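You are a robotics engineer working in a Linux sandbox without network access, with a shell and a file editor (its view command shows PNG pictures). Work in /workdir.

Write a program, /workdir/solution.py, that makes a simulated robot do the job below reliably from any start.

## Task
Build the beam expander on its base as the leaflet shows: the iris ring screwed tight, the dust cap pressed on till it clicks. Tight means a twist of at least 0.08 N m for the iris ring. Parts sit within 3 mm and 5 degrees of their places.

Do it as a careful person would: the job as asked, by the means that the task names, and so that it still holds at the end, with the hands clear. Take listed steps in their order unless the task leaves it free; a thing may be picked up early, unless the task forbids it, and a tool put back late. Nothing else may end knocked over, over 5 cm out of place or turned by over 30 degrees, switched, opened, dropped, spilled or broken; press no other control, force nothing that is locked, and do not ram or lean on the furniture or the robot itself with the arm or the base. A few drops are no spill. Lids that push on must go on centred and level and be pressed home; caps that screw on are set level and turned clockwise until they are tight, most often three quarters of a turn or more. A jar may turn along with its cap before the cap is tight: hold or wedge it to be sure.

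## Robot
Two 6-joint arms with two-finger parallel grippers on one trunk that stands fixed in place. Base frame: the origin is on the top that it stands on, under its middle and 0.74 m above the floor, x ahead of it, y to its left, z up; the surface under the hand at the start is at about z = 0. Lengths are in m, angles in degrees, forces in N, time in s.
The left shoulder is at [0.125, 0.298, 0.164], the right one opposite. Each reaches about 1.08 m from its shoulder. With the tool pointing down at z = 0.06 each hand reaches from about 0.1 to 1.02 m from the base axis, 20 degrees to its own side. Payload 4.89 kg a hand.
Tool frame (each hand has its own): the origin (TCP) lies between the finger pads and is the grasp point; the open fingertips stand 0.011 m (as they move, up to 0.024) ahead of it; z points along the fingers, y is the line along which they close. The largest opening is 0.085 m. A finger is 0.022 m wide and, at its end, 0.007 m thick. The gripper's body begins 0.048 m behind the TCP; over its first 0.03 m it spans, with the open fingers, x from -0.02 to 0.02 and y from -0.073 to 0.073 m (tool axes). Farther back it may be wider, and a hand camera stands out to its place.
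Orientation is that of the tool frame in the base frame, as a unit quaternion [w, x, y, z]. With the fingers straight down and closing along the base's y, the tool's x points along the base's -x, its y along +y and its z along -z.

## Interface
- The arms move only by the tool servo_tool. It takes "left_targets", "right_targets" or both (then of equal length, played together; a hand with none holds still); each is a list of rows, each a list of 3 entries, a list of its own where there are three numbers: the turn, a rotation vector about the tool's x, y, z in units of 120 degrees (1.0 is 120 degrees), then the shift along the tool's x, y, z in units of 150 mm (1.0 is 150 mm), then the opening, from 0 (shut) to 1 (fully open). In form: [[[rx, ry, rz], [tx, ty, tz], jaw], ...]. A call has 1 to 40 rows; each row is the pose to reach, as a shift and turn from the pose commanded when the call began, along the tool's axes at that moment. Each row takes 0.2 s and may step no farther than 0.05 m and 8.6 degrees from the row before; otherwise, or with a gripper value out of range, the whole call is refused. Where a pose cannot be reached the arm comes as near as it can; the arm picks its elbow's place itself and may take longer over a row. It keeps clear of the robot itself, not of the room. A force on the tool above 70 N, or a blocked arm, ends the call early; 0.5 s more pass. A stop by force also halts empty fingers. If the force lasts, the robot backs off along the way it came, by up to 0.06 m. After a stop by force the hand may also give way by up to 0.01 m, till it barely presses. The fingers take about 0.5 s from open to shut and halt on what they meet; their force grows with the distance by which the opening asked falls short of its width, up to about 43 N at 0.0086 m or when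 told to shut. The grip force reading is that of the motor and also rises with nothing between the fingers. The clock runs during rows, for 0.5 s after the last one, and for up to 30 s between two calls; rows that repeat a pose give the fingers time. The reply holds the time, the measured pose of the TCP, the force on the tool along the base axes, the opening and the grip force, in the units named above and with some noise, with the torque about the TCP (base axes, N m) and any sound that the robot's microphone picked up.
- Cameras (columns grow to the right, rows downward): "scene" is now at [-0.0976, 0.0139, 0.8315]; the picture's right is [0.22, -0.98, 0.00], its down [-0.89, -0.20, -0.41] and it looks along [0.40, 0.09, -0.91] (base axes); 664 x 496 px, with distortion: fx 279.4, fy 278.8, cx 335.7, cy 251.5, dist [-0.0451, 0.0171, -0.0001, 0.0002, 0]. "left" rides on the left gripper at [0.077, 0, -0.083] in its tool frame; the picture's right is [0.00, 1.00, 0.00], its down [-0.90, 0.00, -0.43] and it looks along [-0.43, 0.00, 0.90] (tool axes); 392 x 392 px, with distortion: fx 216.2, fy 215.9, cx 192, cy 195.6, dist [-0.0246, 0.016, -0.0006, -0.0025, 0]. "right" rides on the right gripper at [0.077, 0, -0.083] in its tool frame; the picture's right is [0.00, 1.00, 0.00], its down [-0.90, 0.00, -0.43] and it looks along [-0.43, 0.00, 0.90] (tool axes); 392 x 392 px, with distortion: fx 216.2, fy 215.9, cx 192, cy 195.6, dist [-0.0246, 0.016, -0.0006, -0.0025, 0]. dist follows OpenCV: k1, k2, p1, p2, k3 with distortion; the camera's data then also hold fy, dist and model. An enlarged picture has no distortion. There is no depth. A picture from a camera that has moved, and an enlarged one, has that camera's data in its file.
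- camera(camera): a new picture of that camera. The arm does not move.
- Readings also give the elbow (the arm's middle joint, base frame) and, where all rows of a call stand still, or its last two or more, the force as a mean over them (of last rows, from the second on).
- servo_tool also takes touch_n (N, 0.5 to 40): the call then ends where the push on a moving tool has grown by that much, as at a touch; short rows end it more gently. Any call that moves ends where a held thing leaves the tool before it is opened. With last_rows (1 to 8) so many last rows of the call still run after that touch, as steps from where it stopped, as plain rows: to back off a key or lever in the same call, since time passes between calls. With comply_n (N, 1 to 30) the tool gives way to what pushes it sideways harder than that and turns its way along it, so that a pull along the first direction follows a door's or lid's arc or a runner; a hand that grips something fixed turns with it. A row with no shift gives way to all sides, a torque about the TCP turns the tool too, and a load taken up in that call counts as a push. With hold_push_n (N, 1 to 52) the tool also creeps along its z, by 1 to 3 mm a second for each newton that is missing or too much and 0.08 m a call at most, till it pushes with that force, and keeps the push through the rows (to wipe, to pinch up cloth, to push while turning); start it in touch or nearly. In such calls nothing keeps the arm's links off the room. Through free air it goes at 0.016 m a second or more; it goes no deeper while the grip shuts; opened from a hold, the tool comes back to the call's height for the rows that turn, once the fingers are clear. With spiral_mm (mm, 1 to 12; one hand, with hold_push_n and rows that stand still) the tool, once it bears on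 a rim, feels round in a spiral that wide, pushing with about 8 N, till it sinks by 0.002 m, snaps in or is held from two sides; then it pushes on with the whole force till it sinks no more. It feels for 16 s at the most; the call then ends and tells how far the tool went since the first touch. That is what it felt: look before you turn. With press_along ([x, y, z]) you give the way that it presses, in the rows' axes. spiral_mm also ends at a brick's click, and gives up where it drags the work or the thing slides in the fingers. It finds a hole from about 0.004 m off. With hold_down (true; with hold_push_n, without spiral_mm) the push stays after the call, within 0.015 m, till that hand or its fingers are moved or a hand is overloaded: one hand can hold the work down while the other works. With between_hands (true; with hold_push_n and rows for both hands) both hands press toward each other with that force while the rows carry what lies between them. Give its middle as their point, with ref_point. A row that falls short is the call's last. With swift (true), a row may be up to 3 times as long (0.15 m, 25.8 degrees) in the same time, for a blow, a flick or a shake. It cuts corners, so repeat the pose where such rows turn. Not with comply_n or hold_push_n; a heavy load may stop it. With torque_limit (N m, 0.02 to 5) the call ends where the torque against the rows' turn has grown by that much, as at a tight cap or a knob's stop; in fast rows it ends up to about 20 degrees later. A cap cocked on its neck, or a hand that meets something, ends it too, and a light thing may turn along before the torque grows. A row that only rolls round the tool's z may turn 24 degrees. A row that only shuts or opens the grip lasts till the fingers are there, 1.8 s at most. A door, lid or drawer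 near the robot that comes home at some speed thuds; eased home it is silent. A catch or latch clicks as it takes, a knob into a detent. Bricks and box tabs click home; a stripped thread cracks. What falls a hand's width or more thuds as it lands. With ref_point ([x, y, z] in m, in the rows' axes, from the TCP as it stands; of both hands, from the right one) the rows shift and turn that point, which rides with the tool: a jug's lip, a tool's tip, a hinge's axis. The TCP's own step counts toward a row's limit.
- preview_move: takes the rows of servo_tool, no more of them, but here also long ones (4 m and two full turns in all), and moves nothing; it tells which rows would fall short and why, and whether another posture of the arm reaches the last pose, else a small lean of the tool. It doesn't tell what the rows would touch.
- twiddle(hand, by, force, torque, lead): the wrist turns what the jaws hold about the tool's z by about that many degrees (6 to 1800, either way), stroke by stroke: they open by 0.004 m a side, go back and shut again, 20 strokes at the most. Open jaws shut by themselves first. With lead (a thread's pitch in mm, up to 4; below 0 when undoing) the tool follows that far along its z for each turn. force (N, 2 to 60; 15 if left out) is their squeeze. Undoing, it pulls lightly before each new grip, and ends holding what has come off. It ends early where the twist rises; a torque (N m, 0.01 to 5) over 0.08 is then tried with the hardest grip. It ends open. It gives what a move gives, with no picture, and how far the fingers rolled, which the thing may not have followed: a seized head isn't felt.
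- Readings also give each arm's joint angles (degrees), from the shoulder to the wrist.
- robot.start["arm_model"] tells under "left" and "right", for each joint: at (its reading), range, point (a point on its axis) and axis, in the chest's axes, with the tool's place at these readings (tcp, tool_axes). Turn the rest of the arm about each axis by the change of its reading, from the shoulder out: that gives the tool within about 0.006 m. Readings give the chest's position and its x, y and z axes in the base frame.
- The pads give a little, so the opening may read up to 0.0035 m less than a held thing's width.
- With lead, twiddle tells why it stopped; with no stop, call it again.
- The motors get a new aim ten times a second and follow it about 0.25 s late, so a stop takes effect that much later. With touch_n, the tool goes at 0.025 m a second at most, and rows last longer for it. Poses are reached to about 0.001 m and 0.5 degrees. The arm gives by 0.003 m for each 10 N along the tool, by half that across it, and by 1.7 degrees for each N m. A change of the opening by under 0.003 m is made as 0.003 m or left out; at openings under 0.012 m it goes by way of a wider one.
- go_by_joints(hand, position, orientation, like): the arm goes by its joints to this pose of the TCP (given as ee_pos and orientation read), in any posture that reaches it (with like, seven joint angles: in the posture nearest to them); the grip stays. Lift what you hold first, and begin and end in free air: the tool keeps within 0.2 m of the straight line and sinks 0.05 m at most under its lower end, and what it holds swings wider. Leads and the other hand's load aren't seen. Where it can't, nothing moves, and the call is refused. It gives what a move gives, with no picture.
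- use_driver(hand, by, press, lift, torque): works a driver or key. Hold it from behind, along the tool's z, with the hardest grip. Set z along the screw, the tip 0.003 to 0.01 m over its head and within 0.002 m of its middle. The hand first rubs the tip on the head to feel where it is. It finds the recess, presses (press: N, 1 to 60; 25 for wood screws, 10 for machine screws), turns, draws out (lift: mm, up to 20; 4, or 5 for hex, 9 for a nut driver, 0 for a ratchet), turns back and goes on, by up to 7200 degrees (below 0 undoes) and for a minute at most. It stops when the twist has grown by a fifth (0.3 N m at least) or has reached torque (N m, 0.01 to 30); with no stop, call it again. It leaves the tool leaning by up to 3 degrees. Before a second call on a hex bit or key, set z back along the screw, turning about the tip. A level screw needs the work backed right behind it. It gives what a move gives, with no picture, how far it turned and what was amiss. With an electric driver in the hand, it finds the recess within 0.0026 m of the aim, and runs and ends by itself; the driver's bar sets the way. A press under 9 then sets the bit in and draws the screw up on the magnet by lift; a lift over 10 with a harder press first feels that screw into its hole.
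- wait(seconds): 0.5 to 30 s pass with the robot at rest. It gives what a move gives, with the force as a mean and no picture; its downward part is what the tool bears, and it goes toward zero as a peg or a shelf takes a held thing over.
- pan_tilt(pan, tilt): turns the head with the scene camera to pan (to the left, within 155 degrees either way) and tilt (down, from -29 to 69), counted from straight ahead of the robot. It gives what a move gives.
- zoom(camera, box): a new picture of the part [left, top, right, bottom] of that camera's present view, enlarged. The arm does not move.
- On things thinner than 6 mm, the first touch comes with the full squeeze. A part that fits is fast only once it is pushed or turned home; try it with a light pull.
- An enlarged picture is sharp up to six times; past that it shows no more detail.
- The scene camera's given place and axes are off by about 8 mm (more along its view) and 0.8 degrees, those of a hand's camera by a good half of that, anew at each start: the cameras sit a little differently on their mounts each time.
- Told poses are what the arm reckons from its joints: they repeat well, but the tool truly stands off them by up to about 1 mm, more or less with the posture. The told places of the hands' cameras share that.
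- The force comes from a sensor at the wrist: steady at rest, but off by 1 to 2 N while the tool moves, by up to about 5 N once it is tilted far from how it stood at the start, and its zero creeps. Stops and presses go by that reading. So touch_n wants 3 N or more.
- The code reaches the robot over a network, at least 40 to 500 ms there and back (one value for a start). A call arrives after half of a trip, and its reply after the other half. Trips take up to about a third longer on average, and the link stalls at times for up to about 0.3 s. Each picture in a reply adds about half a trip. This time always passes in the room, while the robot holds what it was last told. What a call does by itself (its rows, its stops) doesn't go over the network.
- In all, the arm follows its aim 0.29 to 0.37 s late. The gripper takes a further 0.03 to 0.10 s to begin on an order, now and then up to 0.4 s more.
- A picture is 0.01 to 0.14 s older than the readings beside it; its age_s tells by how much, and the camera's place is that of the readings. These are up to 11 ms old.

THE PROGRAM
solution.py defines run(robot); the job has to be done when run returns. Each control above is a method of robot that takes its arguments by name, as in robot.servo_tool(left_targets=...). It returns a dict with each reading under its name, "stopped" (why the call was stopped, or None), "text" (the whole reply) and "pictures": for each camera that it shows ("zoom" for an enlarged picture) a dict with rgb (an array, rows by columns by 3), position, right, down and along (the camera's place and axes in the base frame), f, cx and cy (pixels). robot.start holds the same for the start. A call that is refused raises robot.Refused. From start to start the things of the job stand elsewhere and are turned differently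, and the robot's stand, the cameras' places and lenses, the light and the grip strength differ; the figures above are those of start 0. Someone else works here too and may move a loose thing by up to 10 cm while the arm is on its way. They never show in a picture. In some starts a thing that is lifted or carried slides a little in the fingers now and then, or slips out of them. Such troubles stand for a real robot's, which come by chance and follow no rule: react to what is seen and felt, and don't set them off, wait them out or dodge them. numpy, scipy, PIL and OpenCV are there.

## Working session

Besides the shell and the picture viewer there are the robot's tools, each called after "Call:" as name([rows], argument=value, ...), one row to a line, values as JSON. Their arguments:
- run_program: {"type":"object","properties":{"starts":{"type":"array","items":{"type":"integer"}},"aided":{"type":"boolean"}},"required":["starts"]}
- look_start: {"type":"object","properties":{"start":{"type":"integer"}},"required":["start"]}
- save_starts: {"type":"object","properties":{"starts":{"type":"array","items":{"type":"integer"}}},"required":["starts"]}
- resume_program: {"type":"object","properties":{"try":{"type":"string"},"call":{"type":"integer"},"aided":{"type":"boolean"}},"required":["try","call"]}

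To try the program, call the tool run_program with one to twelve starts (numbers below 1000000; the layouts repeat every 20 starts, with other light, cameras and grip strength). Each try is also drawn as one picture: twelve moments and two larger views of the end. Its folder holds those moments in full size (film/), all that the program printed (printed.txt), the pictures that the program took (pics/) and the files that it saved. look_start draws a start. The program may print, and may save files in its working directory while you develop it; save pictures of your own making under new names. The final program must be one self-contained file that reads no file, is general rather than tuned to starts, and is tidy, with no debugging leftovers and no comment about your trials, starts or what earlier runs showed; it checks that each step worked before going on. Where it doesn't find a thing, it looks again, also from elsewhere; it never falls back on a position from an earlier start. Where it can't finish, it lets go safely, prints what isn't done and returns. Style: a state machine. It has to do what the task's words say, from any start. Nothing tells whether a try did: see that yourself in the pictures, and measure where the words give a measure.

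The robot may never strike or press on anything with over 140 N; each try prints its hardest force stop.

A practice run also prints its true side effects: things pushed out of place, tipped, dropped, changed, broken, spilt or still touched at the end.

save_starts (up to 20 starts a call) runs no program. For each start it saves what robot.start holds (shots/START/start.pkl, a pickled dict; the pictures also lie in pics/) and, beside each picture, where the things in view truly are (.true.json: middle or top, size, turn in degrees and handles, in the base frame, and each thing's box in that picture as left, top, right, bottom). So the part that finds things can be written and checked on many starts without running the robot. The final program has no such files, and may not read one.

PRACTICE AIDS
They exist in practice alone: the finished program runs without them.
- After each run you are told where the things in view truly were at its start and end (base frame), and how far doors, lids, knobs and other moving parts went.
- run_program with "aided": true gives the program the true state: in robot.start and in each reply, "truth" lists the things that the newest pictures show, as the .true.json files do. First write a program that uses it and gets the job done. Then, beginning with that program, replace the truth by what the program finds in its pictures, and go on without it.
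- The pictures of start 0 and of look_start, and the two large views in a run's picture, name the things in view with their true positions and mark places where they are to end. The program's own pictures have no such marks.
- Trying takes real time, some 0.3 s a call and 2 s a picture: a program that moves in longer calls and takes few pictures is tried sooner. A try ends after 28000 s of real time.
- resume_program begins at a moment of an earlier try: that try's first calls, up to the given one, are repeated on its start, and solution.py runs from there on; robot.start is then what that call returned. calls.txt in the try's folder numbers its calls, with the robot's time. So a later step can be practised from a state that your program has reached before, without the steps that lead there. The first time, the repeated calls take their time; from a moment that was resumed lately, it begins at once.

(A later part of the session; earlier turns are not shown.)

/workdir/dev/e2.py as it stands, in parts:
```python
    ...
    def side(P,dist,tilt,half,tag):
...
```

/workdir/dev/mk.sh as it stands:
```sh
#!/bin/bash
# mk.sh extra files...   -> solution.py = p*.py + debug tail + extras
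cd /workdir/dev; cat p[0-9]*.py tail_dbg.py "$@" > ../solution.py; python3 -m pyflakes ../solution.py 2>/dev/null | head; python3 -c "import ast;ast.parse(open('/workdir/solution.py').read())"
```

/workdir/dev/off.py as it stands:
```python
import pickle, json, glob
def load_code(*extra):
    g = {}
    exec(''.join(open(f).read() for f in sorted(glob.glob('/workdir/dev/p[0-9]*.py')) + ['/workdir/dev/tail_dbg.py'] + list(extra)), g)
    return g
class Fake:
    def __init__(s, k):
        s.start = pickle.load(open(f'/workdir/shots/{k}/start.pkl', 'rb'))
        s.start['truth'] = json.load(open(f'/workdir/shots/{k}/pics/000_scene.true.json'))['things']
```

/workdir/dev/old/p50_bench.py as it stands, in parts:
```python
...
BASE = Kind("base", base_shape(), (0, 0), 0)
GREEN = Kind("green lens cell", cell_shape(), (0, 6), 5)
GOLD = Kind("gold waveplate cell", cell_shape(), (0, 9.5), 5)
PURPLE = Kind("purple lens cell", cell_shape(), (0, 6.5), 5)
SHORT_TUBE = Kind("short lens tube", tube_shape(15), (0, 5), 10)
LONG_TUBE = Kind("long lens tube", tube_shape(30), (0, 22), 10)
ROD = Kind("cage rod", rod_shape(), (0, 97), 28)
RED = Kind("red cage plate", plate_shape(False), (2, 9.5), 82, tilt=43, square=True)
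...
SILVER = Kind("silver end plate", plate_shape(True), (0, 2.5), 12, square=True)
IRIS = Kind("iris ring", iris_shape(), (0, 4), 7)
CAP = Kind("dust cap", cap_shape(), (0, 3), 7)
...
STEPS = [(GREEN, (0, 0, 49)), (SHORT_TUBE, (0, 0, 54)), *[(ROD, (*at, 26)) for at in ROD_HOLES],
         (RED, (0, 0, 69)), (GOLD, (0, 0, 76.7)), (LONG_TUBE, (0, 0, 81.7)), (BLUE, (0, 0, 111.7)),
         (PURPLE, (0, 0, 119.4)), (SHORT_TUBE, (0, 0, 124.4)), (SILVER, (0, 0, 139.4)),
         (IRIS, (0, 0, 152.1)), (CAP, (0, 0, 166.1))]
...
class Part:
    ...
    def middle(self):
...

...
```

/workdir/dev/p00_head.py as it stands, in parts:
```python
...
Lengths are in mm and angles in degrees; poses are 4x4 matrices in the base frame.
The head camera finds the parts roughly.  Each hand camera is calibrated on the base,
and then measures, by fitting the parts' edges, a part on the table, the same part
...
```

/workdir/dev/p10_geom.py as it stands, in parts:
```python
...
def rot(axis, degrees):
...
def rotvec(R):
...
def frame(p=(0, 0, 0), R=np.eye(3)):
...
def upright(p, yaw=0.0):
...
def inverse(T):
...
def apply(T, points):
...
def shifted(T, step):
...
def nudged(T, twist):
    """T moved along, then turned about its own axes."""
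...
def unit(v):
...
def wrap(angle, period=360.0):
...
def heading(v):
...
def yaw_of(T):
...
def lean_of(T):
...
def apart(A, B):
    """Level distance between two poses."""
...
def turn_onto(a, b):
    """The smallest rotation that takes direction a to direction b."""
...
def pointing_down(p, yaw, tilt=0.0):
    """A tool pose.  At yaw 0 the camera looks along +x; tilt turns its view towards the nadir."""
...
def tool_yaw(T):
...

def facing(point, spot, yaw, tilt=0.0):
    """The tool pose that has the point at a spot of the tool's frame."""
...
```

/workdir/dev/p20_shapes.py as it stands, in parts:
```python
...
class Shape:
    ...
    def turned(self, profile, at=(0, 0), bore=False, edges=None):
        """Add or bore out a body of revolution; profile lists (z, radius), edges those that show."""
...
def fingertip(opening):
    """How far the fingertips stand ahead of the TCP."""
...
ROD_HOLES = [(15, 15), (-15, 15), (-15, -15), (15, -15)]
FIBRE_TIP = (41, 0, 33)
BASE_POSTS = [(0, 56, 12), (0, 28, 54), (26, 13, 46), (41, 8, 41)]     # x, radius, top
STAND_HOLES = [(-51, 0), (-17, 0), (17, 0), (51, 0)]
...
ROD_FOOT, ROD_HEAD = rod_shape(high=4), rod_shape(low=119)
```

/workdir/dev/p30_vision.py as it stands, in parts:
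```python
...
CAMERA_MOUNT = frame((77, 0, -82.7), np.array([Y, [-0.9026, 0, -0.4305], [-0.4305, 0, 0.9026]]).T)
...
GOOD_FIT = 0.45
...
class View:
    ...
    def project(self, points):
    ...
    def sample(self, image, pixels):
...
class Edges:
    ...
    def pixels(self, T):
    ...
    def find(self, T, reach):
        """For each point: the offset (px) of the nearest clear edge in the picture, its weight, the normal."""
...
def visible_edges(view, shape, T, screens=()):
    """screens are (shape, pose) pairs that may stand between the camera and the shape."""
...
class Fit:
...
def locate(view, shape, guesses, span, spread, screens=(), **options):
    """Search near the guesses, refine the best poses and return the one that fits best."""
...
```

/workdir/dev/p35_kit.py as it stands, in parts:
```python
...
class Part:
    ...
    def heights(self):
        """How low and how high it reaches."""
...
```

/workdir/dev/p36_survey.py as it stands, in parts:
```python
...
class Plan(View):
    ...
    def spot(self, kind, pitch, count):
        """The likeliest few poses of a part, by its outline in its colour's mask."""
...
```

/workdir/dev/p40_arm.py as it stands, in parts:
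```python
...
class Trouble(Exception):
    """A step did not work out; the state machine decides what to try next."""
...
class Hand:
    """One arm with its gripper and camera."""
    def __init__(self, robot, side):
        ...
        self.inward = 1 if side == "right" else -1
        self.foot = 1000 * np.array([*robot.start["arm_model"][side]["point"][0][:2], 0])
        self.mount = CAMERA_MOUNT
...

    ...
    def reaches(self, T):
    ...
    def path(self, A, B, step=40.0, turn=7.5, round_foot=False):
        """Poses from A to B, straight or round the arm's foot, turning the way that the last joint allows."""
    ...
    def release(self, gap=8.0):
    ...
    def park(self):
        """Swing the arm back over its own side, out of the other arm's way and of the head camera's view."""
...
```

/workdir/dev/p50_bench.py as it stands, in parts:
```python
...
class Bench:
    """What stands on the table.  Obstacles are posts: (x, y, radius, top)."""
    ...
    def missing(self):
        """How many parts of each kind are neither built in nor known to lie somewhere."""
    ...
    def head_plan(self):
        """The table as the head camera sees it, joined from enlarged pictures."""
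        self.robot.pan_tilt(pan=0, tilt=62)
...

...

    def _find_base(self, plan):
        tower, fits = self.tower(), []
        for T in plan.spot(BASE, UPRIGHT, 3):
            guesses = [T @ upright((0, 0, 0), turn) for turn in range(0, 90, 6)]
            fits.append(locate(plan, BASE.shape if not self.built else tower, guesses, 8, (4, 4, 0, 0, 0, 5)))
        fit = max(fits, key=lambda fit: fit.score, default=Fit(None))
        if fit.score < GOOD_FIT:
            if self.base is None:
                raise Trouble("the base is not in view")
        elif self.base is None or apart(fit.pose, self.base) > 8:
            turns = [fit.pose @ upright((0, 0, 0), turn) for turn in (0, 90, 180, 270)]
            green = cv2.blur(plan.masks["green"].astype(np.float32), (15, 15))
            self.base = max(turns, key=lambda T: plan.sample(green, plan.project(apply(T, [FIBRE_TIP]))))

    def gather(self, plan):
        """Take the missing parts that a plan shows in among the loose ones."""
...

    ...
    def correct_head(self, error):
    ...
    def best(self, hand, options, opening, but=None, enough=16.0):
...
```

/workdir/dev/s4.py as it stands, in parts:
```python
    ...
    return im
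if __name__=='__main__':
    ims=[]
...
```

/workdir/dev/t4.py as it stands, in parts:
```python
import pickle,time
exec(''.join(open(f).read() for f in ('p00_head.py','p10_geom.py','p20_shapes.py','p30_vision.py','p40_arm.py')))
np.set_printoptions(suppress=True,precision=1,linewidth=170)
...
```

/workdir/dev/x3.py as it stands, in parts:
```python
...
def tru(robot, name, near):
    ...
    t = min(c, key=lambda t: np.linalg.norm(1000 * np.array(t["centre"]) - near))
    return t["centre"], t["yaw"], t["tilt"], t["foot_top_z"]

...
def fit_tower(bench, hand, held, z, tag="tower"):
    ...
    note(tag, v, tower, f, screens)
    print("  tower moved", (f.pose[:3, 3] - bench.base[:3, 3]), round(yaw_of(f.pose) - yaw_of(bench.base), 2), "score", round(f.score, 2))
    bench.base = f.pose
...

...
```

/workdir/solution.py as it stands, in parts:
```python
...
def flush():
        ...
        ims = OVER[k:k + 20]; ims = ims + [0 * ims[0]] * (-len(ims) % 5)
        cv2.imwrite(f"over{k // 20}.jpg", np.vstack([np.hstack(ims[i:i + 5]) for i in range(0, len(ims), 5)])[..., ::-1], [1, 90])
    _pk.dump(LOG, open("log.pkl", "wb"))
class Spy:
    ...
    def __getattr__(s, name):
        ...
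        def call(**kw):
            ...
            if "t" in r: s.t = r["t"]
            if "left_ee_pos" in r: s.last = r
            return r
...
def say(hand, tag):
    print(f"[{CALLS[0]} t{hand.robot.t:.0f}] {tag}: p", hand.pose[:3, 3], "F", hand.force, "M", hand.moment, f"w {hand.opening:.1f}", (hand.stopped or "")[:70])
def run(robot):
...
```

View /workdir/pics/a.png

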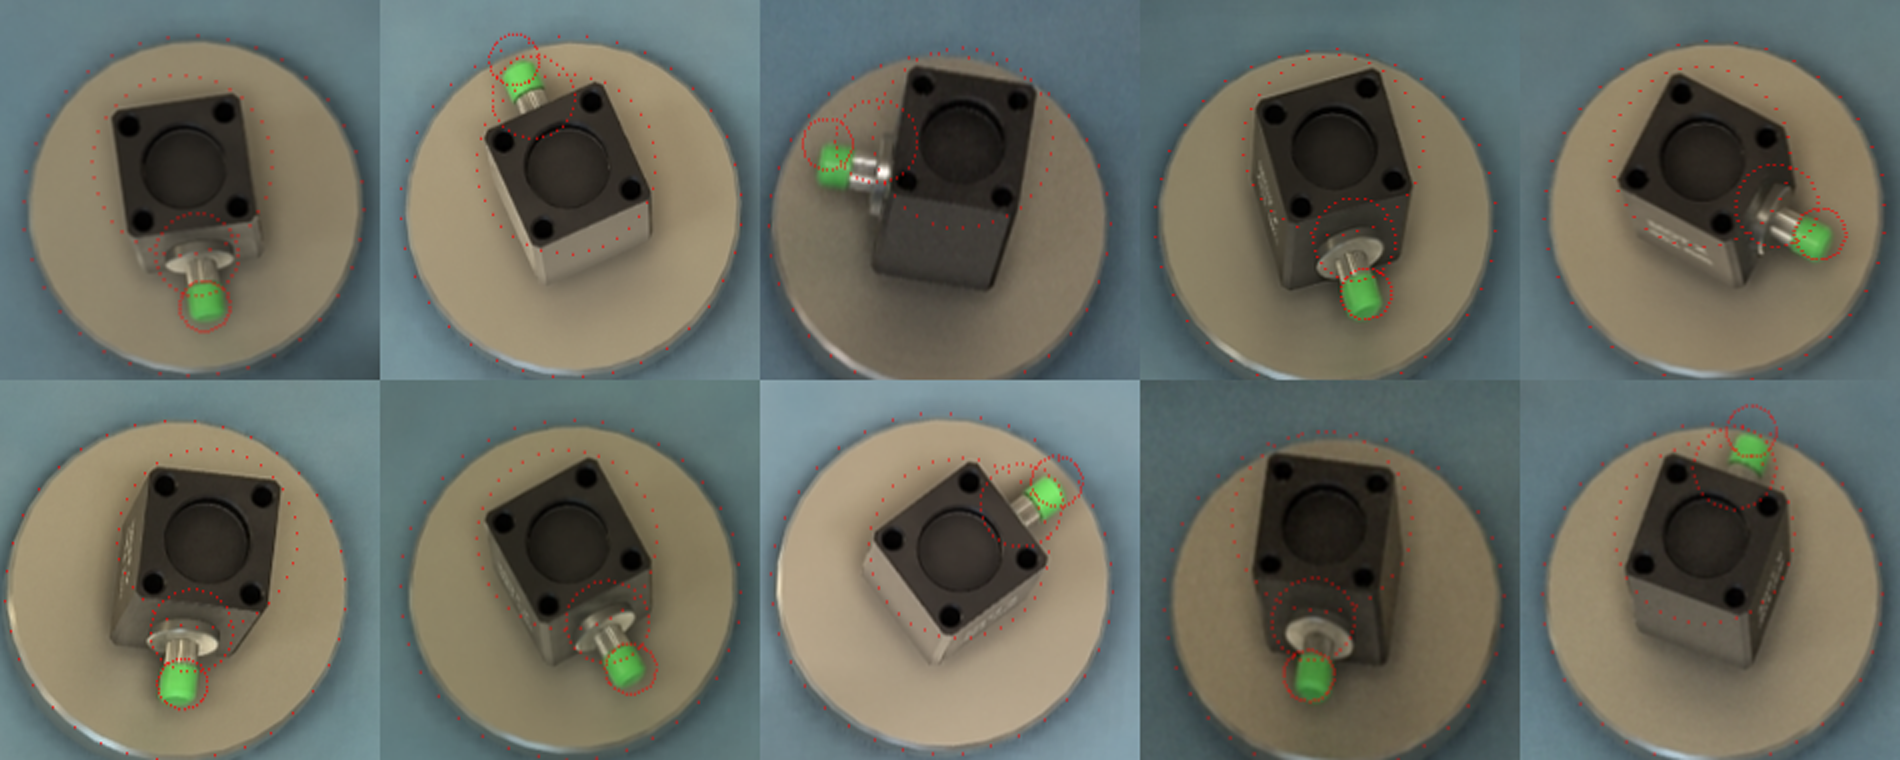

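```bash
cd /workdir/dev
python3 - <<'EOF'
s=open('p20_shapes.py').read()
s=s.replace('FIBRE_TIP = (41, 0, 33)','FIBRE_TIP = (37, 0, 33)').replace('(26, 13, 46), (41, 8, 41)]','(24, 12, 45), (38, 7, 40)]')
open('p20_shapes.py','w').write(s)
s=open('p50_bench.py').read()
a=s.index('    def _find_base'); b=s.index('    def gather')
s=s[:a]+'''    def _find_base(self, plan):
        yaws = np.arange(-42, 45, 6) + (0 if self.base is None else yaw_of(self.base))
        fits = [locate(plan, self.tower(), [upright(T[:3, 3], yaw) for yaw in yaws], 8, (4, 4, 0, 0, 0, 5))
                for T in plan.spot(BASE, UPRIGHT, 2)]
        fit = max(fits, key=lambda fit: fit.score, default=Fit(None))
        if self.base is None:
            if fit.score < GOOD_FIT:
                raise Trouble("the base is not in view")
            green = cv2.blur(plan.masks["green"].astype(np.float32), (13, 13))
            self.base = max((fit.pose @ upright((0, 0, 0), turn) for turn in (0, 90, 180, 270)),
                            key=lambda T: plan.sample(green, plan.project(apply(T, [FIBRE_TIP]))))
        elif fit.score > GOOD_FIT and apart(fit.pose, self.base) > 8:
            self.base = fit.pose

'''+s[b:]
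open('p50_bench.py','w').write(s)
EOF
cat > p70_handling.py <<'EOF'


# ---------------------------------------------------------------- planning how to move a part

FINGER_GAP = 10.0                               # how much wider than a part the fingers open to take it
SHIFTING_TILTS = (0, 20, -20, 35, -35, 55)
TURNING_TILTS = ((-35, 55), (55, -35))          # at the pick and at the put-down: a quarter turn


@dataclass
class Move:
    """A way to take a part, and either seat it or put it down again handier."""
    hand: Hand
    part: Part
    grasp: np.ndarray
    viewpoint: np.ndarray
    last_tilt: float
    seating: bool


def corner_drop(tilt):
    """How far a tilted fingertip's corner lies under its middle."""
    return 11 * abs(np.sin(np.radians(tilt)))


def grasps(part, tilt, last_tilt, seating):
    """The tool poses that take a part with one tilt, such that it can be let go with another."""
    kind, pitch, turn = part.kind, part.pitch(), np.sign(last_tilt - tilt)
    axis = heading(part.pose[:3, 2])
    if pitch == LYING:
        yaws = [axis + 90 + 90 * turn] if turn and not kind.two_way else [axis, axis + 180]
        low = 0.8 if kind is ROD else 2 if turn else max(2, kind.shape.width / 2 - 12)
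        aside, half = 0.0, kind.shape.height / 2
    else:
        yaws = yaw_of(part.pose) + np.arange(0, 360, 90 if kind.square else 15)
        low = kind.low if seating else 2
        aside, half = (3 if kind.square else -8) * np.sin(np.radians(tilt)), kind.shape.width / 2
    if turn:
        aside = turn * (half - (58 if kind is ROD else 2) - corner_drop(last_tilt))
    tips = np.r_[part.middle()[:2], part.heights()[0] + low + corner_drop(tilt)]
    return [facing(tips + rot(Z, yaw) @ (aside * X), fingertip(kind.shape.width) * Z, yaw, tilt) for yaw in yaws]


def viewpoint(part, grasp):
    """A pose over a grasp from which the camera looks down on the part."""
    over = shifted(grasp, 65 * Z)
    gap = (part.middle() - (over @ CAMERA_MOUNT)[:3, 3]) * [0.6, 0.6, 0]
    return shifted(over, unit(gap) * min(np.linalg.norm(gap), 45))


def squared_up(kind, pose):
    """The same pose of a held part, counted with its y along the fingers' closing line."""
    if kind.two_way and pose[2, 2] > 0.2:
        pose = pose @ frame(kind.shape.height * Z, rot(Y, 180))
    spin = heading(pose[:3, :3].T @ Y) - 90
    return pose @ upright((0, 0, 0), 90 * round(spin / 90) if kind.square else spin)


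def seatings(bench, kind, seat, held):
    """For each way round: the tool's pose with the part seated, above the tower, and beside that to look."""
    caged = kind is not ROD and any(part.kind is ROD and part.heights()[1] > seat[2] for part in bench.built)
    rise = max(bench.tower().height - seat[2], kind.entry) + (22 if kind is ROD else 10)
    options = []
    for turn in range(0, 360, 90 if caged else 15):
        seated = bench.base @ upright(seat, turn) @ inverse(held)
        back = unit(-seated[:3, 0] * [1, 1, 0]) * (1 if tool_tilt(seated) < 20 else -1.6)
        over = shifted(seated, rise * Z)
        options.append([seated, over, shifted(over, (kind.radius + 22) * back)])
    return options


def best_seating(bench, hand, kind, seat, held):
    return bench.best(hand, seatings(bench, kind, seat, held), kind.shape.width + 8, None if kind is ROD else BASE)


def ways_to_take(part):
    """Tilt at the pick, tilt at the end, whether it ends on the seat, and what speaks against it."""
    kind, pitch = part.kind, part.pitch()
    shifts = [(tilt, tilt, False, 8 + abs(tilt) / 15) for tilt in SHIFTING_TILTS]
    if pitch == UPRIGHT:
        return [(tilt, tilt, True, tilt / 15) for tilt in kind.tilts] + shifts * (kind is not ROD)
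    turns = [(-35, 55, True, 0)] if kind is ROD else [(*tilts, False, 0) for tilts in TURNING_TILTS]
    return turns + shifts


def plan_move(bench, kind, seat):
    """The best way to get a loose part of this kind nearer to its seat, or None."""
    rated = [(-np.inf, None)]
    for part in (part for part in bench.loose if part.kind is kind):
        for tilt, last_tilt, seating, cost in ways_to_take(part):
            options = [[G, viewpoint(part, G)] for G in grasps(part, tilt, last_tilt, seating)]
            for hand in bench.hands:
                rating, poses = bench.best(hand, options, kind.shape.width + FINGER_GAP, part)
                if poses and seating:
                    held = squared_up(kind, inverse(poses[0]) @ part.pose)
                    rating = min(rating, best_seating(bench, hand, kind, seat, held)[0] + 4)
                if np.isfinite(rating):
                    rated.append((rating - cost - 3 * hand.parked, Move(hand, part, *poses, last_tilt, seating)))
    return max(rated, key=lambda entry: entry[0])[1]


def settled(part, at):
    """The pose that a part, held about level, takes when put on the table over a point."""
    axis = part.pose[:3, 2]
    level = unit(axis * ([1, 1, 0] if part.pitch() == LYING else [0, 0, 1]))
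    flat = Part(part.kind, turned(part.pose, turn_onto(axis, level), part.middle()))
    return shifted(flat.pose, np.r_[at - flat.middle()[:2], -flat.heights()[0]])


def putting_down(bench, hand, tilt):
    """The tool's pose for putting its load on a roomy spot that both arms reach well."""
    load, posts = hand.load, bench.posts()
    spots = np.mgrid[180:460:15, -240:241:15].reshape(2, -1).T
    room = (np.linalg.norm(spots[:, None] - posts[:, :2], axis=2) - posts[:, 2] - np.minimum(posts[:, 3], 150) / 3).min(1)
    reach = np.min([np.linalg.norm(spots - other.foot[:2], axis=1) for other in bench.hands], 0)
    worth = np.minimum(room, 70) - np.linalg.norm(spots - hand.pose[:2, 3], axis=1) / 30 - np.maximum(380 - reach, 0)
    options = []
    for at in spots[np.argsort(-worth)[:30:6]]:
        for yaw in range(0, 360, 20):
            pose = settled(Part(load.kind, pointing_down((0, 0, 0), yaw, tilt) @ load.pose), at)
            options.append([shifted(pose @ inverse(load.pose), z * Z) for z in (0, 40)])
    options = [poses for poses in options
               if bench.room(hand, poses[:1], load.kind.shape.width, posts, load) > 5] or options
    return bench.best(hand, options, load.kind.shape.width + FINGER_GAP, enough=35)[1]


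# ---------------------------------------------------------------- measuring with a hand's camera

def look_at(hand, part, margin):
    """A view of a part, or of the head of a standing rod, and the shape that is to be seen in it."""
    shape = part.kind.shape
    if part.kind is ROD and part.pitch() == UPRIGHT:
        return hand.look(apply(part.pose, 118 * Z), 8 + margin), ROD_HEAD
    return hand.look(part.middle(), np.hypot(part.kind.radius, shape.height / 2) + margin), shape


def measure_load(hand):
    """Find how the part sits in the fingers: the grip turns it a little, and it may have slid down."""
    kind, screens = hand.load.kind, hand.screens()
    standing_rod = kind is ROD and Part(kind, hand.pose @ hand.load.pose).pitch() != LYING
    held = squared_up(kind, hand.load.pose)
    view, shape = look_at(hand, Part(kind, shifted(hand.pose @ held, -5 * Z)), 10)
    prior = view.tool @ held
    guesses = [shifted(prior, -slide * Z) for slide in np.arange(0, 30 if standing_rod else 12, 1.5)]
    grip = np.clip(apply(inverse(held), 10 * Z)[2], 0, kind.shape.height)
    spread = (0.2, 1, 10, 0, 0, 0) if standing_rod else (0.5, 1, 5, 2, 4, 2)
    fit = locate(view, shape, guesses, 1.0, spread, screens, pivot=grip, prior=prior, yaw=tool_yaw(view.tool))
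    if fit.score < GOOD_FIT:
        raise Trouble(f"the {kind.name} is not seen in the fingers")
    pose = fit.pose
    if standing_rod:
        across = unit(view.tool[:3, 0] * [1, 1, 0])
        foot = locate(hand.look(pose[:3, 3], 15), ROD_FOOT, [shifted(pose, s * across) for s in range(-8, 9)], 0,
                      (1, 0.3, 0, 0, 0, 0), screens, yaw=tool_yaw(view.tool))
        if foot.score > GOOD_FIT:
            axis = apply(pose, kind.shape.height * Z) - foot.pose[:3, 3]
            pose = frame(foot.pose[:3, 3], turn_onto(pose[:3, 2], axis) @ pose[:3, :3])
    hand.load.pose = inverse(view.tool) @ pose


def measure_tower(bench, hand, height, *more):
    """Find the base again from the edges of what stands on it, round about this height."""
    view, tower, screens = hand.look(apply(bench.base, height * Z), 36), bench.tower(*more), hand.screens(True)
    fit = refine([view], tower, bench.base, (3, 3, 0.3, 0, 0, 2), screens, height)
    if fit.score < GOOD_FIT + 0.1:
        guesses = [bench.base @ upright((0, 0, 0), turn) for turn in (-4, 0, 4)]
        fit = locate(view, tower, guesses, 12, (3, 3, 0.3, 0, 0, 2), screens, pivot=height)
    if fit.score < GOOD_FIT:
        raise Trouble("the base is not where it was")
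    bench.base = fit.pose
    return view


def is_seated(bench, hand, part):
    """Whether the picture shows a part, posed in the base's frame, at that place."""
    if part.kind is ROD:
        view, shape = look_at(hand, Part(ROD, bench.base @ part.pose), 8)
    else:
        view, shape = measure_tower(bench, hand, part.heights()[1] - 5, part), part.kind.shape
    seat = bench.base @ part.pose
    spread = (1, 1, 3, 0, 0, 0) if part.kind is ROD else (1, 1, 3, 4, 4, 2)
    fit = refine([view], shape, seat, spread, [*hand.screens(), (bench.tower(), bench.base)])
    top = part.kind.shape.height * Z
    return (fit.score > GOOD_FIT and lean_of(fit.pose) < 4
            and np.linalg.norm(apply(fit.pose, top) - apply(seat, top)) < 2)
EOF
python3 - <<'EOF'
s=open('/workdir/dev/p10_geom.py').read()
s=s.replace('''def facing(''','''def tool_tilt(T):
    return np.degrees(np.arctan2(T[2, 0], -T[2, 2]))


def facing(''')
open('/workdir/dev/p10_geom.py','w').write(s)
EOF
cat > p80_machine.py <<'EOF'


# ---------------------------------------------------------------- the state machine

MOST_TROUBLES = 10                # for one step
HOME = 1.5                        # how near to its seat a part counts as home
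NUDGES = [(0, 0), (0, 0), (1.3, 0), (-1.3, 0), (0, 1.3), (0, -1.3)]
LOWEST_IN_CAGE = 104.5            # the knuckles meet the rods' ends if the fingertips go lower


class State(Enum):
    SURVEY = auto()
    CALIBRATE = auto()
    PLAN = auto()
    SEARCH = auto()
    PICK = auto()
    PUT_DOWN = auto()
    CARRY = auto()
    INSERT = auto()
    LET_IN = auto()
    SCREW = auto()
    PRESS = auto()
    CHECK = auto()
    RECOVER = auto()
    FINISH = auto()
    DONE = auto()


class Builder:
    """Each state is the method of its name, which returns the next state."""

    def __init__(self, robot):
        self.robot, self.bench = robot, Bench(robot)
        self.hand = self.bench.hands[0]
        self.move = None              # the present pick, and what is to follow it
        self.turn = 0.0               # the part's turn on its seat
        self.over = self.beside = None
        self.troubles = []            # of the present step

    def run(self, state=State.SURVEY):
        while state is not State.DONE:
            try:
                state = getattr(self, state.name.lower())()
            except (Trouble, self.robot.Refused) as trouble:
                print(f"{state.name}: {trouble}")
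                self.troubles.append(trouble)
                if state is State.FINISH:
                    state = State.DONE
                else:
                    state = State.RECOVER if len(self.troubles) <= MOST_TROUBLES else State.FINISH

    @property
    def step(self):
        return STEPS[len(self.bench.built)]

    def seated(self):
        """The tool's pose with its load on the seat."""
        return self.bench.base @ upright(self.step[1], self.turn) @ inverse(self.hand.load.pose)

    def height_over_seat(self):
        return (self.hand.pose @ self.hand.load.pose)[2, 3] - apply(self.bench.base, self.step[1])[2]

    def take(self, hand):
        self.hand = hand
        self.bench.use(hand)

    # Finding out

    def survey(self):
        self.bench.survey()
        return State.PLAN if all(hand.calibrated for hand in self.bench.hands) else State.CALIBRATE

    def calibrate(self):
        bench = self.bench
        for hand in reversed(bench.hands):
            if not hand.calibrated:
                seen = bench.base
                self.take(hand)
                calibrate(bench, hand)
                bench.correct_head((bench.base[:3, 3] - seen[:3, 3]) * [1, 1, 0])
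        return State.PLAN

    def plan(self):
        if len(self.bench.built) == len(STEPS):
            return State.FINISH
        kind, seat = self.step
        if all(part.kind is not kind for part in self.bench.loose):
            return State.SEARCH
        self.move = plan_move(self.bench, kind, seat)
        if not self.move:
            raise Trouble(f"there is no way to take the {kind.name}")
        return State.PICK

    def search(self):
        raise Trouble(f"the {self.step[0].name} is nowhere to be seen")

    # Handling

    def pick(self):
        bench, move = self.bench, self.move
        hand, part, kind = move.hand, move.part, move.part.kind
        self.take(hand)
        bench.spoilt.append(move.grasp)
        hand.asked_opening = kind.shape.width + FINGER_GAP
        bench.travel(hand, move.viewpoint)
        first, shape = look_at(hand, part, 16)
        turns = (-4, 0, 4) if kind.square or part.pitch() == LYING else (0,)
        guesses = [turned(part.pose, rot(Z, turn), part.middle()) for turn in turns]
        fit = locate(first, shape, guesses, 14, (5, 5, 0.5, 0, 0, 3), hand.screens(), pivot=kind.shape.height / 2)
        if fit.score < GOOD_FIT:
            bench.loose.remove(part)
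            bench.spoilt.pop()
            raise Trouble(f"the {kind.name} is not where it was")
        grip = inverse(part.pose) @ move.grasp
        part.pose = fit.pose
        grasp = part.pose @ grip
        lowest_tip = apply(grasp, fingertip(hand.opening) * Z)[2] - corner_drop(tool_tilt(grasp))
        hand.go(shifted(grasp, (part.heights()[1] + 8 - lowest_tip) * Z))
        if hand.feel((grasp, 5), force=6) and hand.pose[2, 3] > grasp[2, 3] + 2:
            raise Trouble(f"the fingers met something over the {kind.name}")
        second, _ = look_at(hand, part, 6)
        fit = refine([first, second], shape, part.pose, (5, 5, 2, 0, 0, 3), hand.screens(), kind.shape.height / 2)
        if fit.score < GOOD_FIT:
            raise Trouble(f"the {kind.name} is not between the fingers")
        part.pose = fit.pose
        hand.go(part.pose @ grip)
        hand.grip(part)
        bench.spoilt.pop()
        bench.loose.remove(part)
        hand.go(shifted(hand.aim, 45 * Z), step=10)
        return State.CARRY if move.seating else State.PUT_DOWN

    def put_down(self):
        bench, hand = self.bench, self.hand
        poses = putting_down(bench, hand, self.move.last_tilt)
        if not poses:
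            raise Trouble("there is no place to put the part down")
        bench.travel(hand, poses[1])
        measure_load(hand)
        part = Part(hand.load.kind, hand.pose @ hand.load.pose)
        part.pose = settled(part, part.middle()[:2])
        down = part.pose @ inverse(hand.load.pose)
        if not hand.feel((shifted(down, 5 * Z), 5), (shifted(down, -3 * Z), 1), force=4):
            raise Trouble("the part did not meet the table")
        hand.release(FINGER_GAP)
        bench.loose.append(part)
        hand.go(shifted(hand.aim, 60 * Z), step=15)
        return State.PLAN

    def carry(self):
        bench, hand, (kind, seat) = self.bench, self.hand, self.step
        hand.load.pose = squared_up(kind, hand.load.pose)
        poses = best_seating(bench, hand, kind, seat, hand.load.pose)[1]
        if not poses:
            raise Trouble(f"there is no way to seat the {kind.name}")
        seated, self.over, self.beside = poses
        self.turn = yaw_of(inverse(bench.base) @ seated @ hand.load.pose)
        bench.travel(hand, self.beside, margin=9)
        measure_load(hand)
        measure_tower(bench, hand, seat[2] + kind.entry)
        self.over = shifted(self.seated(), (self.over[2, 3] - seated[2, 3]) * Z)
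        hand.go(shifted(hand.aim, max(self.over[2, 3] - hand.aim[2, 3], 0) * Z), step=10)
        if hand.feel((self.over, 5), force=5):
            raise Trouble(f"the {kind.name} met the tower")
        return State.LET_IN if kind is GOLD else State.INSERT

    def insert(self):
        """Lower the part by touch.  Where it lands on a rim, measure again and try a little to the side."""
        hand, (kind, seat) = self.hand, self.step
        fastened = kind in (IRIS, CAP)
        for nudge in NUDGES:
            goal = nudged(self.seated(), np.r_[nudge, 0, 0, 0, 0])
            legs = [(kind.entry + 3, 4), (kind.entry - 4, 1), (3, 2.5), (-4, 1)]
            legs = [(shifted(goal, z * Z), step) for z, step in legs if z != 3 or kind.entry > 12]
            touched = hand.feel(*legs, force=5)
            if touched and self.height_over_seat() > HOME:
                measure_load(hand)
            if touched and self.height_over_seat() < (kind.entry - 1 if fastened else HOME):
                return State.SCREW if kind is IRIS else State.PRESS if kind is CAP else self.let_go()
            hand.go(shifted(hand.aim, max(kind.entry + 4 - self.height_over_seat(), 4) * Z), step=5)
            measure_load(hand)
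            measure_tower(self.bench, hand, seat[2] + kind.entry)
        raise Trouble(f"the {kind.name} does not go in")

    def let_in(self):
        """The fingers cannot reach this seat between the rods: the part slips down the last bit."""
        hand, seated = self.hand, self.seated()
        tips = apply(seated, fingertip(hand.opening) * Z)[2]
        hand.feel((shifted(seated, (LOWEST_IN_CAGE - tips) * Z), 3), force=4)
        return self.let_go(4)

    def screw(self):
        raise NotImplementedError

    def press(self):
        raise NotImplementedError

    def let_go(self, gap=8.0):
        hand = self.hand
        hand.release(gap)
        hand.go(shifted(hand.aim, (self.over[2, 3] - hand.aim[2, 3]) * Z), step=12)
        return State.CHECK

    def check(self):
        kind, seat = self.step
        part = Part(kind, upright(seat))
        self.hand.asked_opening = 60
        self.hand.go(self.beside, step=20)
        if not is_seated(self.bench, self.hand, part):
            raise Trouble(f"the {kind.name} is not on its seat")
        self.bench.built.append(part)
        self.troubles, self.bench.spoilt = [], []
        return State.PLAN

    # Getting out of trouble

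    def recover(self):
        hand = self.hand
        if not hand.parked:
            hand.go(shifted(hand.pose, max(280 - hand.pose[2, 3], 0) * Z), step=12)
        if hand.load:
            self.move.last_tilt = tool_tilt(hand.pose)
            return State.PUT_DOWN
        return State.SURVEY

    def finish(self):
        for kind, _ in STEPS[len(self.bench.built):]:
            print(f"not done: {kind.name}")
        for hand in self.bench.hands:
            hand.park()
        return State.DONE


def run(robot):
    Builder(robot).run()
EOF
cat > tail_dbg.py <<'EOF'


# ======== development only
import pickle as _pk, time as _tm, os as _os, io as _io, traceback as _tb
np.set_printoptions(suppress=True, precision=2, linewidth=200)
LOG = []; CALLS = [0]; FITS = []; TRACE = []
_NAMES = {id(v): n for n, v in list(globals().items()) if isinstance(v, (Kind, Shape))}
for _n, _v in list(globals().items()):
    if isinstance(_v, Kind): _NAMES[id(_v.shape)] = _n + ".shape"
def _overlay(view, shape, T, screens, text):
    im = (255 * (np.clip(view.rgb, 0, 255) / 255.) ** 0.65).astype(np.uint8).copy()
    k = 392 / im.shape[0]
    im = cv2.resize(im, None, fx=k, fy=k, interpolation=cv2.INTER_AREA) if k != 1 else im
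    e = visible_edges(view, shape, T, screens) if shape is not None else None
    if e is not None and len(e.points):
        off, w, n = e.find(T, 1.5)
        for u, o, ww in zip(e.pixels(T) * k, off, w):
            cv2.circle(im, (int(u[0] * 8), int(u[1] * 8)), 6, (0, 255, 0) if abs(o) < 1.3 and ww > .1 else (255, 0, 0), -1, cv2.LINE_AA, 3)
    cv2.putText(im, text, (3, 14), 0, .45, (255, 255, 0), 1, cv2.LINE_AA)
    out = np.zeros((392, 392, 3), np.uint8); w = min(im.shape[1], 392); out[:, :w] = im[:392, :w]
    return out
_refine = refine
def refine(views, shape, T, spread, screens=(), pivot=None, prior=None, yaw=0.0):
    fit = _refine(views, shape, T, spread, screens, pivot, prior, yaw)
    v = views[-1]
    if not isinstance(v, Plan):
        key = _NAMES.get(id(shape), "tower").replace(".shape", "")
        old = v.__dict__.setdefault("fits", {}).get(key)
        if old is None or fit.score > old[0].score: v.fits[key] = (fit, shape, screens)
    return fit
def flush():
    over = []
    for i, l in enumerate(LOG):
        v = l.pop("view")
        l["fits"] = {k: (f.score, f.pose) for k, (f, _, _) in getattr(v, "fits", {}).items()}
        if l["state"] == "calibrate": continue
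        for k, (f, shape, screens) in (getattr(v, "fits", None) or {"-": (Fit(None), None, ())}).items():
            over.append(_overlay(v, shape, f.pose, screens, f"v{i} c{l['call']} {l['state']} {k} {f.score:.2f}"))
    for k in range(0, len(over), 20):
        ims = over[k:k + 20]; ims = ims + [0 * ims[0]] * (-len(ims) % 5)
        cv2.imwrite(f"over{k // 20}.jpg", np.vstack([np.hstack(ims[i:i + 5]) for i in range(0, len(ims), 5)])[..., ::-1], [1, 88])
    _pk.dump(LOG, open("log.pkl", "wb"))
    open("trace.txt", "w").write("\n".join(TRACE) + "\n")
def trace(*a):
    TRACE.append(f"[{CALLS[0]} t{Spy.t:.0f}] " + " ".join(str(x) for x in a))
class Spy:
    t = 0; state = ""
    def __init__(s, robot):
        s._r = robot; s.start = robot.start; s.Refused = robot.Refused; s.truth = robot.start.get("truth"); Spy.t = robot.start.get("t", 0); s.last = robot.start
    def __getattr__(s, name):
        f = getattr(s._r, name)
        def call(**kw):
            r = f(**kw); CALLS[0] += 1
            if r.get("truth") is not None: s.truth = r["truth"]
            if "t" in r: Spy.t = r["t"]
            if "left_ee_pos" in r: s.last = r
            extra = [l for l in r.get("text", "").split("\n") if l and not l.startswith(("t:", "left_", "right_", "chest", "head pan", "Pictures", "picture"))]
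            if name not in ("zoom", "camera") and (r.get("stopped") or extra): trace("   ", name, "|", " / ".join(extra)[:260])
            return r
        return call
_look = Hand.look
def look(self, point, radius):
    v = _look(self, point, radius)
    LOG.append(dict(call=CALLS[0], state=Spy.state, view=v, side=self.side, rgb=v.rgb, f=v.f, centre=v.centre, camera=v.camera.copy(), tool=v.tool, opening=self.opening, truth=self.robot.truth))
    return v
Hand.look = look
_feel = Hand.feel
def feel(self, *legs, force=5.0):
    r = _feel(self, *legs, force=force)
    trace("    feel", r, "to goal", (self.pose[:3, 3] - legs[-1][0][:3, 3]), "F", self.force)
    return r
Hand.feel = feel
def say(hand, tag):
    trace(f"{tag}: p", hand.pose[:3, 3], "F", hand.force, "M", hand.moment, f"w {hand.opening:.1f}", (hand.stopped or "")[:70])
    print(TRACE[-1])
def tru(robot, name, near):
    c = [t for t in robot.truth or [] if t["name"] == name]
    if not c: return None
    t = min(c, key=lambda t: np.linalg.norm(1000 * np.array(t["centre"]) - near))
    return t["centre"], t["yaw"], t["tilt"], t["foot_top_z"]
_measure_load = measure_load
def measure_load(hand):
    a = hand.pose @ squared_up(hand.load.kind, hand.load.pose)
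    _measure_load(hand)
    b = hand.pose @ hand.load.pose; R = rot(Z, tool_yaw(hand.pose))
    trace("    load moved", (b[:3, 3] - a[:3, 3]) @ R, rotvec(b[:3, :3] @ a[:3, :3].T) @ R, "mid in tool", hand.load.middle())
_measure_tower = measure_tower
def measure_tower(bench, hand, height, *more):
    a = bench.base; v = _measure_tower(bench, hand, height, *more)
    trace("    tower moved", bench.base[:3, 3] - a[:3, 3], round(wrap(yaw_of(bench.base) - yaw_of(a)), 2))
    return v
class _P(_pk.Pickler):
    def persistent_id(s, o):
        return "robot" if isinstance(o, Spy) else _NAMES.get(id(o))
def dump(builder, state):
    name = f"state{CALLS[0]}.pkl"
    st = builder.robot.start
    d = {k: v for k, v in vars(builder).items()}
    d["troubles"] = [str(t) for t in builder.troubles]
    flat = lambda o: {k: v for k, v in vars(o).items()}
    class P(_P):
        def reducer_override(s, o):
            if isinstance(o, type) and o.__name__ in ("Bench", "Hand", "Part", "Move"): return eval, ("__CLASSES__['%s']" % o.__name__,)
            return NotImplemented
    P(open(name, "wb"), 4).dump(dict(d=d, state=state, call=CALLS[0], pics={s: st["pictures"][s] for s in ("left", "right")}, arm_model=st["arm_model"]))
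def restore(robot, path):
    import builtins; builtins.__CLASSES__ = globals()
    class U(_pk.Unpickler):
        def persistent_load(s, n): return robot if n == "robot" else eval(n, globals())
    s = U(open(path, "rb")).load()
    robot.start = dict(robot.start, pictures=s["pics"], arm_model=s["arm_model"])
    b = Builder.__new__(Builder); vars(b).update(s["d"]); CALLS[0] = s["call"]
    return b, State[s["state"].upper()]
def instrument():
    for st in State:
        name = st.name.lower()
        if hasattr(Builder, name):
            def wrapped(self, _f=getattr(Builder, name), _n=name):
                Spy.state = _n; k = len(self.bench.built); t0 = _tm.process_time()
                trace(_n.upper(), k, STEPS[k][0].name if k < len(STEPS) else "", self.hand.side)
                if _n != "calibrate": dump(self, _n)
                try:
                    r = _f(self)
                except Exception as e:
                    trace("  TROUBLE", repr(e)[:300], "at", self.hand.pose[:3, 3]); raise
                if _n == "plan" and r is State.PICK:
                    m = self.move; trace("    move", m.hand.side, m.part.middle(), "pitch", m.part.pitch(), "yaw", round(tool_yaw(m.grasp)), "tilt", round(tool_tilt(m.grasp)), m.last_tilt, "seat" if m.seating else "RELAY", f"cpu {_tm.process_time() - t0:.1f}")
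                if _n in ("survey", "search"):
                    trace("    loose", [(p.kind.name.split()[0], *p.middle().round().astype(int).tolist(), p.pitch()) for p in self.bench.loose], "base", self.bench.base[:3, 3], "missing", [k.name for k in self.bench.missing()])
                return r
            setattr(Builder, name, wrapped)
RESUME = None
def run(robot):
    robot = Spy(robot); instrument()
    try:
        if RESUME:
            b, state = restore(robot, RESUME); b.run(prepare(b, state))
        else:
            Builder(robot).run()
    except Exception:
        _tb.print_exc(); print(_tb.format_exc()[-900:])
    finally:
        flush(); print("calls", CALLS[0], "looks", len(LOG))
def prepare(b, state): return state
EOF
cat > plan_test.py <<'EOF'
from off import *
import sys,time
g=load_code(); globals().update(g)
KINDS={k.name:k for k,_ in STEPS}
import re
def truth_of(k):
    F=Fake(k); return F,F.start['truth']
EXTRA={7:[('gold waveplate cell',None)],11:[('iris ring',(218,-457))],18:[('short lens tube',(283,416))]}
LEAF={0:(460,148),1:(496,-28),2:(532,-56),6:(460,-61),9:(500,4),11:(495,23),13:(490,30),15:(524,-116),17:(518,-44),18:(482,89),7:(441,-67)}
def fake_go(self,*goals,step=40,round_foot=False):
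    for a,b in zip((self.aim,)+goals,goals):
        bad=[T for T in self.path(a,b,step,round_foot=round_foot) if not self.reaches(T)]
        if bad: print('      unreachable on way',self.side,len(bad),bad[0][:3,3])
    self.aim=self.pose=goals[-1]; self.parked=False
Hand.go=fake_go
def setup(k):
    F,T=truth_of(k); b=Bench(F); rods=[]
    for t in T:
        c=1000*np.array(t['centre']); P=upright((c[0],c[1],1000*t['foot_top_z'][0]),t['yaw'])
        if t['name'].startswith('fibre'): b.base=P
        elif t['name'] in KINDS:
            b.loose.append(Part(KINDS[t['name']],P))
            if t['name']=='cage rod': rods.append(c)
    for n,p in EXTRA.get(k,[]):
        if p: b.loose.append(Part(KINDS[n],upright((*p,0))))
    rods=np.array(rods); b.stand=Part(STAND,upright(rods.mean(0)*[1,1,0],heading(rods[-1]-rods[0])))
    if k in LEAF:
        x,y=LEAF[k]; b.backdrop=[(x+back,y+dy,16,min(2*(back+16),270)) for dy in range(-216,217,24) for back in range(16,170,22)]
    return b
if __name__=='__main__':
  for k in map(int,sys.argv[1:]):
    b=setup(k); out=[]; t0=time.time()
    for h in b.hands: h.park()
    for kind,seat in STEPS:
        if not any(p.kind is kind for p in b.loose): b.built.append(Part(kind,upright(seat))); out.append('-'); continue
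        for _ in range(4):
            m=plan_move(b,kind,seat)
            if not m: out.append('NONE '+kind.name); break
            h=m.hand; b.use(h); h.asked_opening=kind.shape.width+10
            try:
                b.travel(h,m.viewpoint); r=b.room(h,[m.grasp],h.asked_opening,b.posts(m.part)); h.go(m.grasp); h.load=Part(kind,inverse(m.grasp)@m.part.pose); b.loose.remove(m.part); h.go(shifted(m.grasp,45*Z))
                tag=f"{kind.name[:4]}:{h.side[0]}{tool_tilt(m.grasp):.0f}/{r:.0f}"
                if m.seating:
                    h.load.pose=squared_up(kind,h.load.pose); r2,poses=best_seating(b,h,kind,seat,h.load.pose); b.travel(h,poses[2],margin=9); h.load=None; out.append(tag+f"/{r2:.0f}"); break
                poses=putting_down(b,h,m.last_tilt); b.travel(h,poses[1]); b.loose.append(Part(kind,poses[0]@h.load.pose)); h.load=None; out.append(tag+f" RELAY{poses[0][:2,3].round()}")
            except Trouble as e:
                out.append(f'TROUBLE {kind.name} {e}'); h.load=None; break
        b.built.append(Part(kind,upright(seat)))
    print(k,' '.join(out),f'{time.time()-t0:.0f}s')
EOF
./mk.sh; (python3 plan_test.py 0 1 2 3 4 5 6 7 8 9 > /tmp/a.txt 2>&1 & python3 plan_test.py 10 11 12 13 14 15 16 17 18 19 > /tmp/b.txt 2>&1; wait); cat /tmp/a.txt /tmp/b.txt | sed 's/cage:/r:/g'
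```

```text
0 TROUBLE green lens cell the left arm has no clear way shor:l0/23/16 r:l0/19/16 r:l0/17/15 r:l0/19/15 r:l0/74/7 red :l43/35/15 gold:l0/57/16 TROUBLE long lens tube the right arm has no clear way blue:r0/70/15 purp:r0/82/15 shor:r0/29/15 silv:l0/53/16 iris:l0/37/16 dust:l0/67/16 9s
1 gree:r0/26/16 shor:r0/25/16 r:r0/18/16 r:r0/18/15 r:r0/18/15 r:r0/74/8 TROUBLE red cage plate the right arm has no clear way TROUBLE gold waveplate cell the left arm has no clear way TROUBLE long lens tube the left arm has no clear way blue:l0/25/16 purp:l0/48/16 shor:l0/66/16 silv:r0/42/15 iris:r0/19/16 dust:r0/52/16 9s
      unreachable on way left 2 [ 289.   -403.    173.51]
      unreachable on way left 1 [ 287.84 -395.38  185.  ]
2 gree:l0/38/16 shor:l0/61/16 r:l0/17/16 r:l0/18/15 r:l0/18/15 r:l0/74/8 red :l43/28/15 gold:l0/59/15 long:l0/60/15 TROUBLE blue cage plate the left arm has no clear way purp:l0/20/15 shor:l0/11/15 silv:l0/28/15 iris:l0/70/16 dust:l0/66/16 9s
3 gree:r0/21/16 shor:r0/52/16 r:r0/18/16 r:r0/19/15 r:r0/18/16 r:r20/75/9 red :r43/57/16 gold:r0/24/16 long:r0/27/16 TROUBLE blue cage plate the left arm has no clear way TROUBLE purple lens cell the left arm has no clear way shor:l0/17/16 silv:l0/25/16 iris:l0/20/16 dust:l0/44/16 7s
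4 gree:r35/24 RELAY[ 399. -147.] gree:r0/64/16 shor:r0/56/16 r:r0/18/16 r:r0/18/15 r:r0/18/15 r:r0/74/8 red :r43/23/16 gold:l0/31/15 long:l0/17/15 blue:l0/28/15 purp:l0/31/15 shor:l0/7/15 silv:l0/21/15 iris:l0/15/16 dust:l0/18/16 7s
5 TROUBLE green lens cell the left arm has no clear way TROUBLE short lens tube the left arm has no clear way r:l0/18/16 r:l0/18/15 r:l0/18/15 r:l0/74/8 red :l43/52/16 gold:l0/24/15 long:r0/82/15 blue:r0/49/15 purp:r0/19/15 shor:r0/44/15 silv:r0/32/15 iris:r0/48/16 dust:r0/21/16 7s
6 - TROUBLE short lens tube the right arm has no clear way TROUBLE cage rod the right arm has no clear way TROUBLE cage rod the right arm has no clear way TROUBLE cage rod the right arm has no clear way TROUBLE cage rod the right arm has no clear way red :r43/17/15 TROUBLE gold waveplate cell the left arm has no clear way TROUBLE long lens tube the left arm has no clear way blue:l0/32/16 purp:l0/40/16 TROUBLE short lens tube the right arm has no clear way silv:l0/23/16 iris:l0/45/16 dust:l0/39/16 11s
7 gree:r0/35/16 shor:r0/47/16 r:r0/17/16 r:r0/18/16 r:r0/18/15 r:r0/74/7 red :r43/43/16 - long:r0/33/16 blue:r20/19 RELAY[332. -51.] blue:r0/41/16 purp:r0/43/16 shor:r0/15/16 silv:r0/30/16 TROUBLE iris ring the left arm has no clear way dust:l0/18/16 9s
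8 gree:l0/37/16 shor:l0/63/16 r:l0/19/16 r:l0/18/15 r:l0/18/15 r:l0/74/8 red :l43/71/16 gold:l0/24/15 long:l0/23/15 blue:l0/31/15 purp:l0/15/15 TROUBLE short lens tube the right arm has no clear way TROUBLE silver end plate the right arm has no clear way iris:r0/52/16 dust:r0/23/16 7s
9 gree:r0/52/16 shor:r0/35/16 r:r0/18/16 r:r0/18/16 r:r0/18/15 r:r0/74/7 red :r43/31/16 gold:r0/19/16 long:r0/36/16 blue:r0/83/16 purp:r0/31/16 shor:r0/21/16 silv:r0/31/16 iris:l0/58/16 dust:l0/20/16 10s
10 TROUBLE green lens cell the left arm has no clear way shor:l0/36/16 r:l0/19/16 r:l0/18/15 r:l0/17/15 r:l0/74/8 red :l43/33/16 gold:l0/36/15 long:l0/19/15 TROUBLE blue cage plate the left arm has no clear way purp:l0/66/15 shor:l0/25/15 silv:r0/27/15 iris:r0/34/16 dust:r0/63/16 7s
11 gree:r0/76/16 shor:r0/33/16 r:r0/18/16 r:r0/18/16 r:r0/18/15 r:r0/60/8 TROUBLE red cage plate the right arm has no clear way gold:r0/24/15 long:r0/38/15 blue:r0/25/15 purp:l0/38/15 shor:l0/34/15 silv:l0/25/15 TROUBLE iris ring the left arm has no clear way TROUBLE dust cap the left arm has no clear way 8s
12 TROUBLE green lens cell the left arm has no clear way shor:l0/16/16 r:l0/18/16 r:l0/17/16 r:l0/18/15 r:l20/75/9 red :l43/47/16 gold:l0/18/16 long:l0/48/16 blue:l0/76/16 purp:l0/77/16 shor:l0/20/16 silv:l0/19/16 iris:l0/76/16 dust:l0/69/16 7s
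13 gree:r0/33/16 shor:r0/19/16 r:r0/18/16 r:r0/17/16 r:r0/18/15 r:r0/74/7 TROUBLE red cage plate the right arm has no clear way gold:r0/17/16 long:r0/42/16 TROUBLE blue cage plate the left arm has no clear way TROUBLE purple lens cell the left arm has no clear way shor:r0/44/16 silv:r0/65/16 iris:r0/83/16 dust:r0/21/16 8s
14 gree:r0/37/16 shor:r0/28/16 r:r0/18/16 r:r0/18/16 r:r0/17/15 r:r0/74/7 red :r43/31/16 gold:r0/23/16 long:r0/25/16 blue:r0/28/16 purp:r0/77/16 shor:r0/25/16 silv:r0/48/16 iris:l0/45/16 dust:l0/60/16 7s
15 gree:r0/56/16 shor:r0/42/16 r:r0/18/16 r:r0/18/15 r:r0/18/16 r:r0/62/7 red :r43/37/16 gold:r0/21/16 long:r20/68 RELAY[274. -57.] long:r0/32/16 blue:r0/44/16 purp:r0/53/16 shor:r0/75/16 silv:r0/61/16 iris:r0/83/16 dust:r0/83/16 9s
16 gree:r0/57/16 shor:r0/33/16 r:r0/18/16 r:r0/19/15 r:r0/18/16 r:r0/74/7 TROUBLE red cage plate the right arm has no clear way TROUBLE gold waveplate cell the left arm has no clear way long:l0/27/15 TROUBLE blue cage plate the left arm has no clear way purp:l0/78/15 shor:l0/21/15 silv:l0/22/15 iris:l0/53/16 dust:l0/77/16 7s
17 gree:l20/21 RELAY[244.  41.] gree:l0/38/16 shor:l0/36/16 r:l0/18/16 r:l0/17/16 r:l0/18/15 r:l0/74/7 red :l43/19/15 gold:l0/31/16 long:l0/34/16 blue:l0/65/16 purp:l0/53/16 shor:l0/20/16 TROUBLE silver end plate the right arm has no clear way iris:r0/61/16 dust:r0/21/16 10s
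18 gree:r0/36/16 TROUBLE short lens tube the right arm has no clear way r:r0/18/16 r:r0/18/15 r:r0/17/16 r:r0/61/7 red :r43/20/16 gold:r0/51/16 long:r0/14/16 TROUBLE blue cage plate the left arm has no clear way purp:l0/76/16 shor:l0/29/16 silv:r0/64/16 iris:r0/83/16 dust:r35/13 RELAY[ 323. -117.] dust:r0/71/16 10s
19 TROUBLE green lens cell the left arm has no clear way shor:l0/30/16 r:l0/18/16 r:l0/18/15 r:l0/19/15 r:l0/74/8 red :l43/26/16 TROUBLE gold waveplate cell the left arm has no clear way long:l0/30/15 blue:l0/28/15 purp:l0/25/15 shor:r0/76/15 silv:r0/26/15 iris:r0/49/16 TROUBLE dust cap the left arm has no clear way 7s
```

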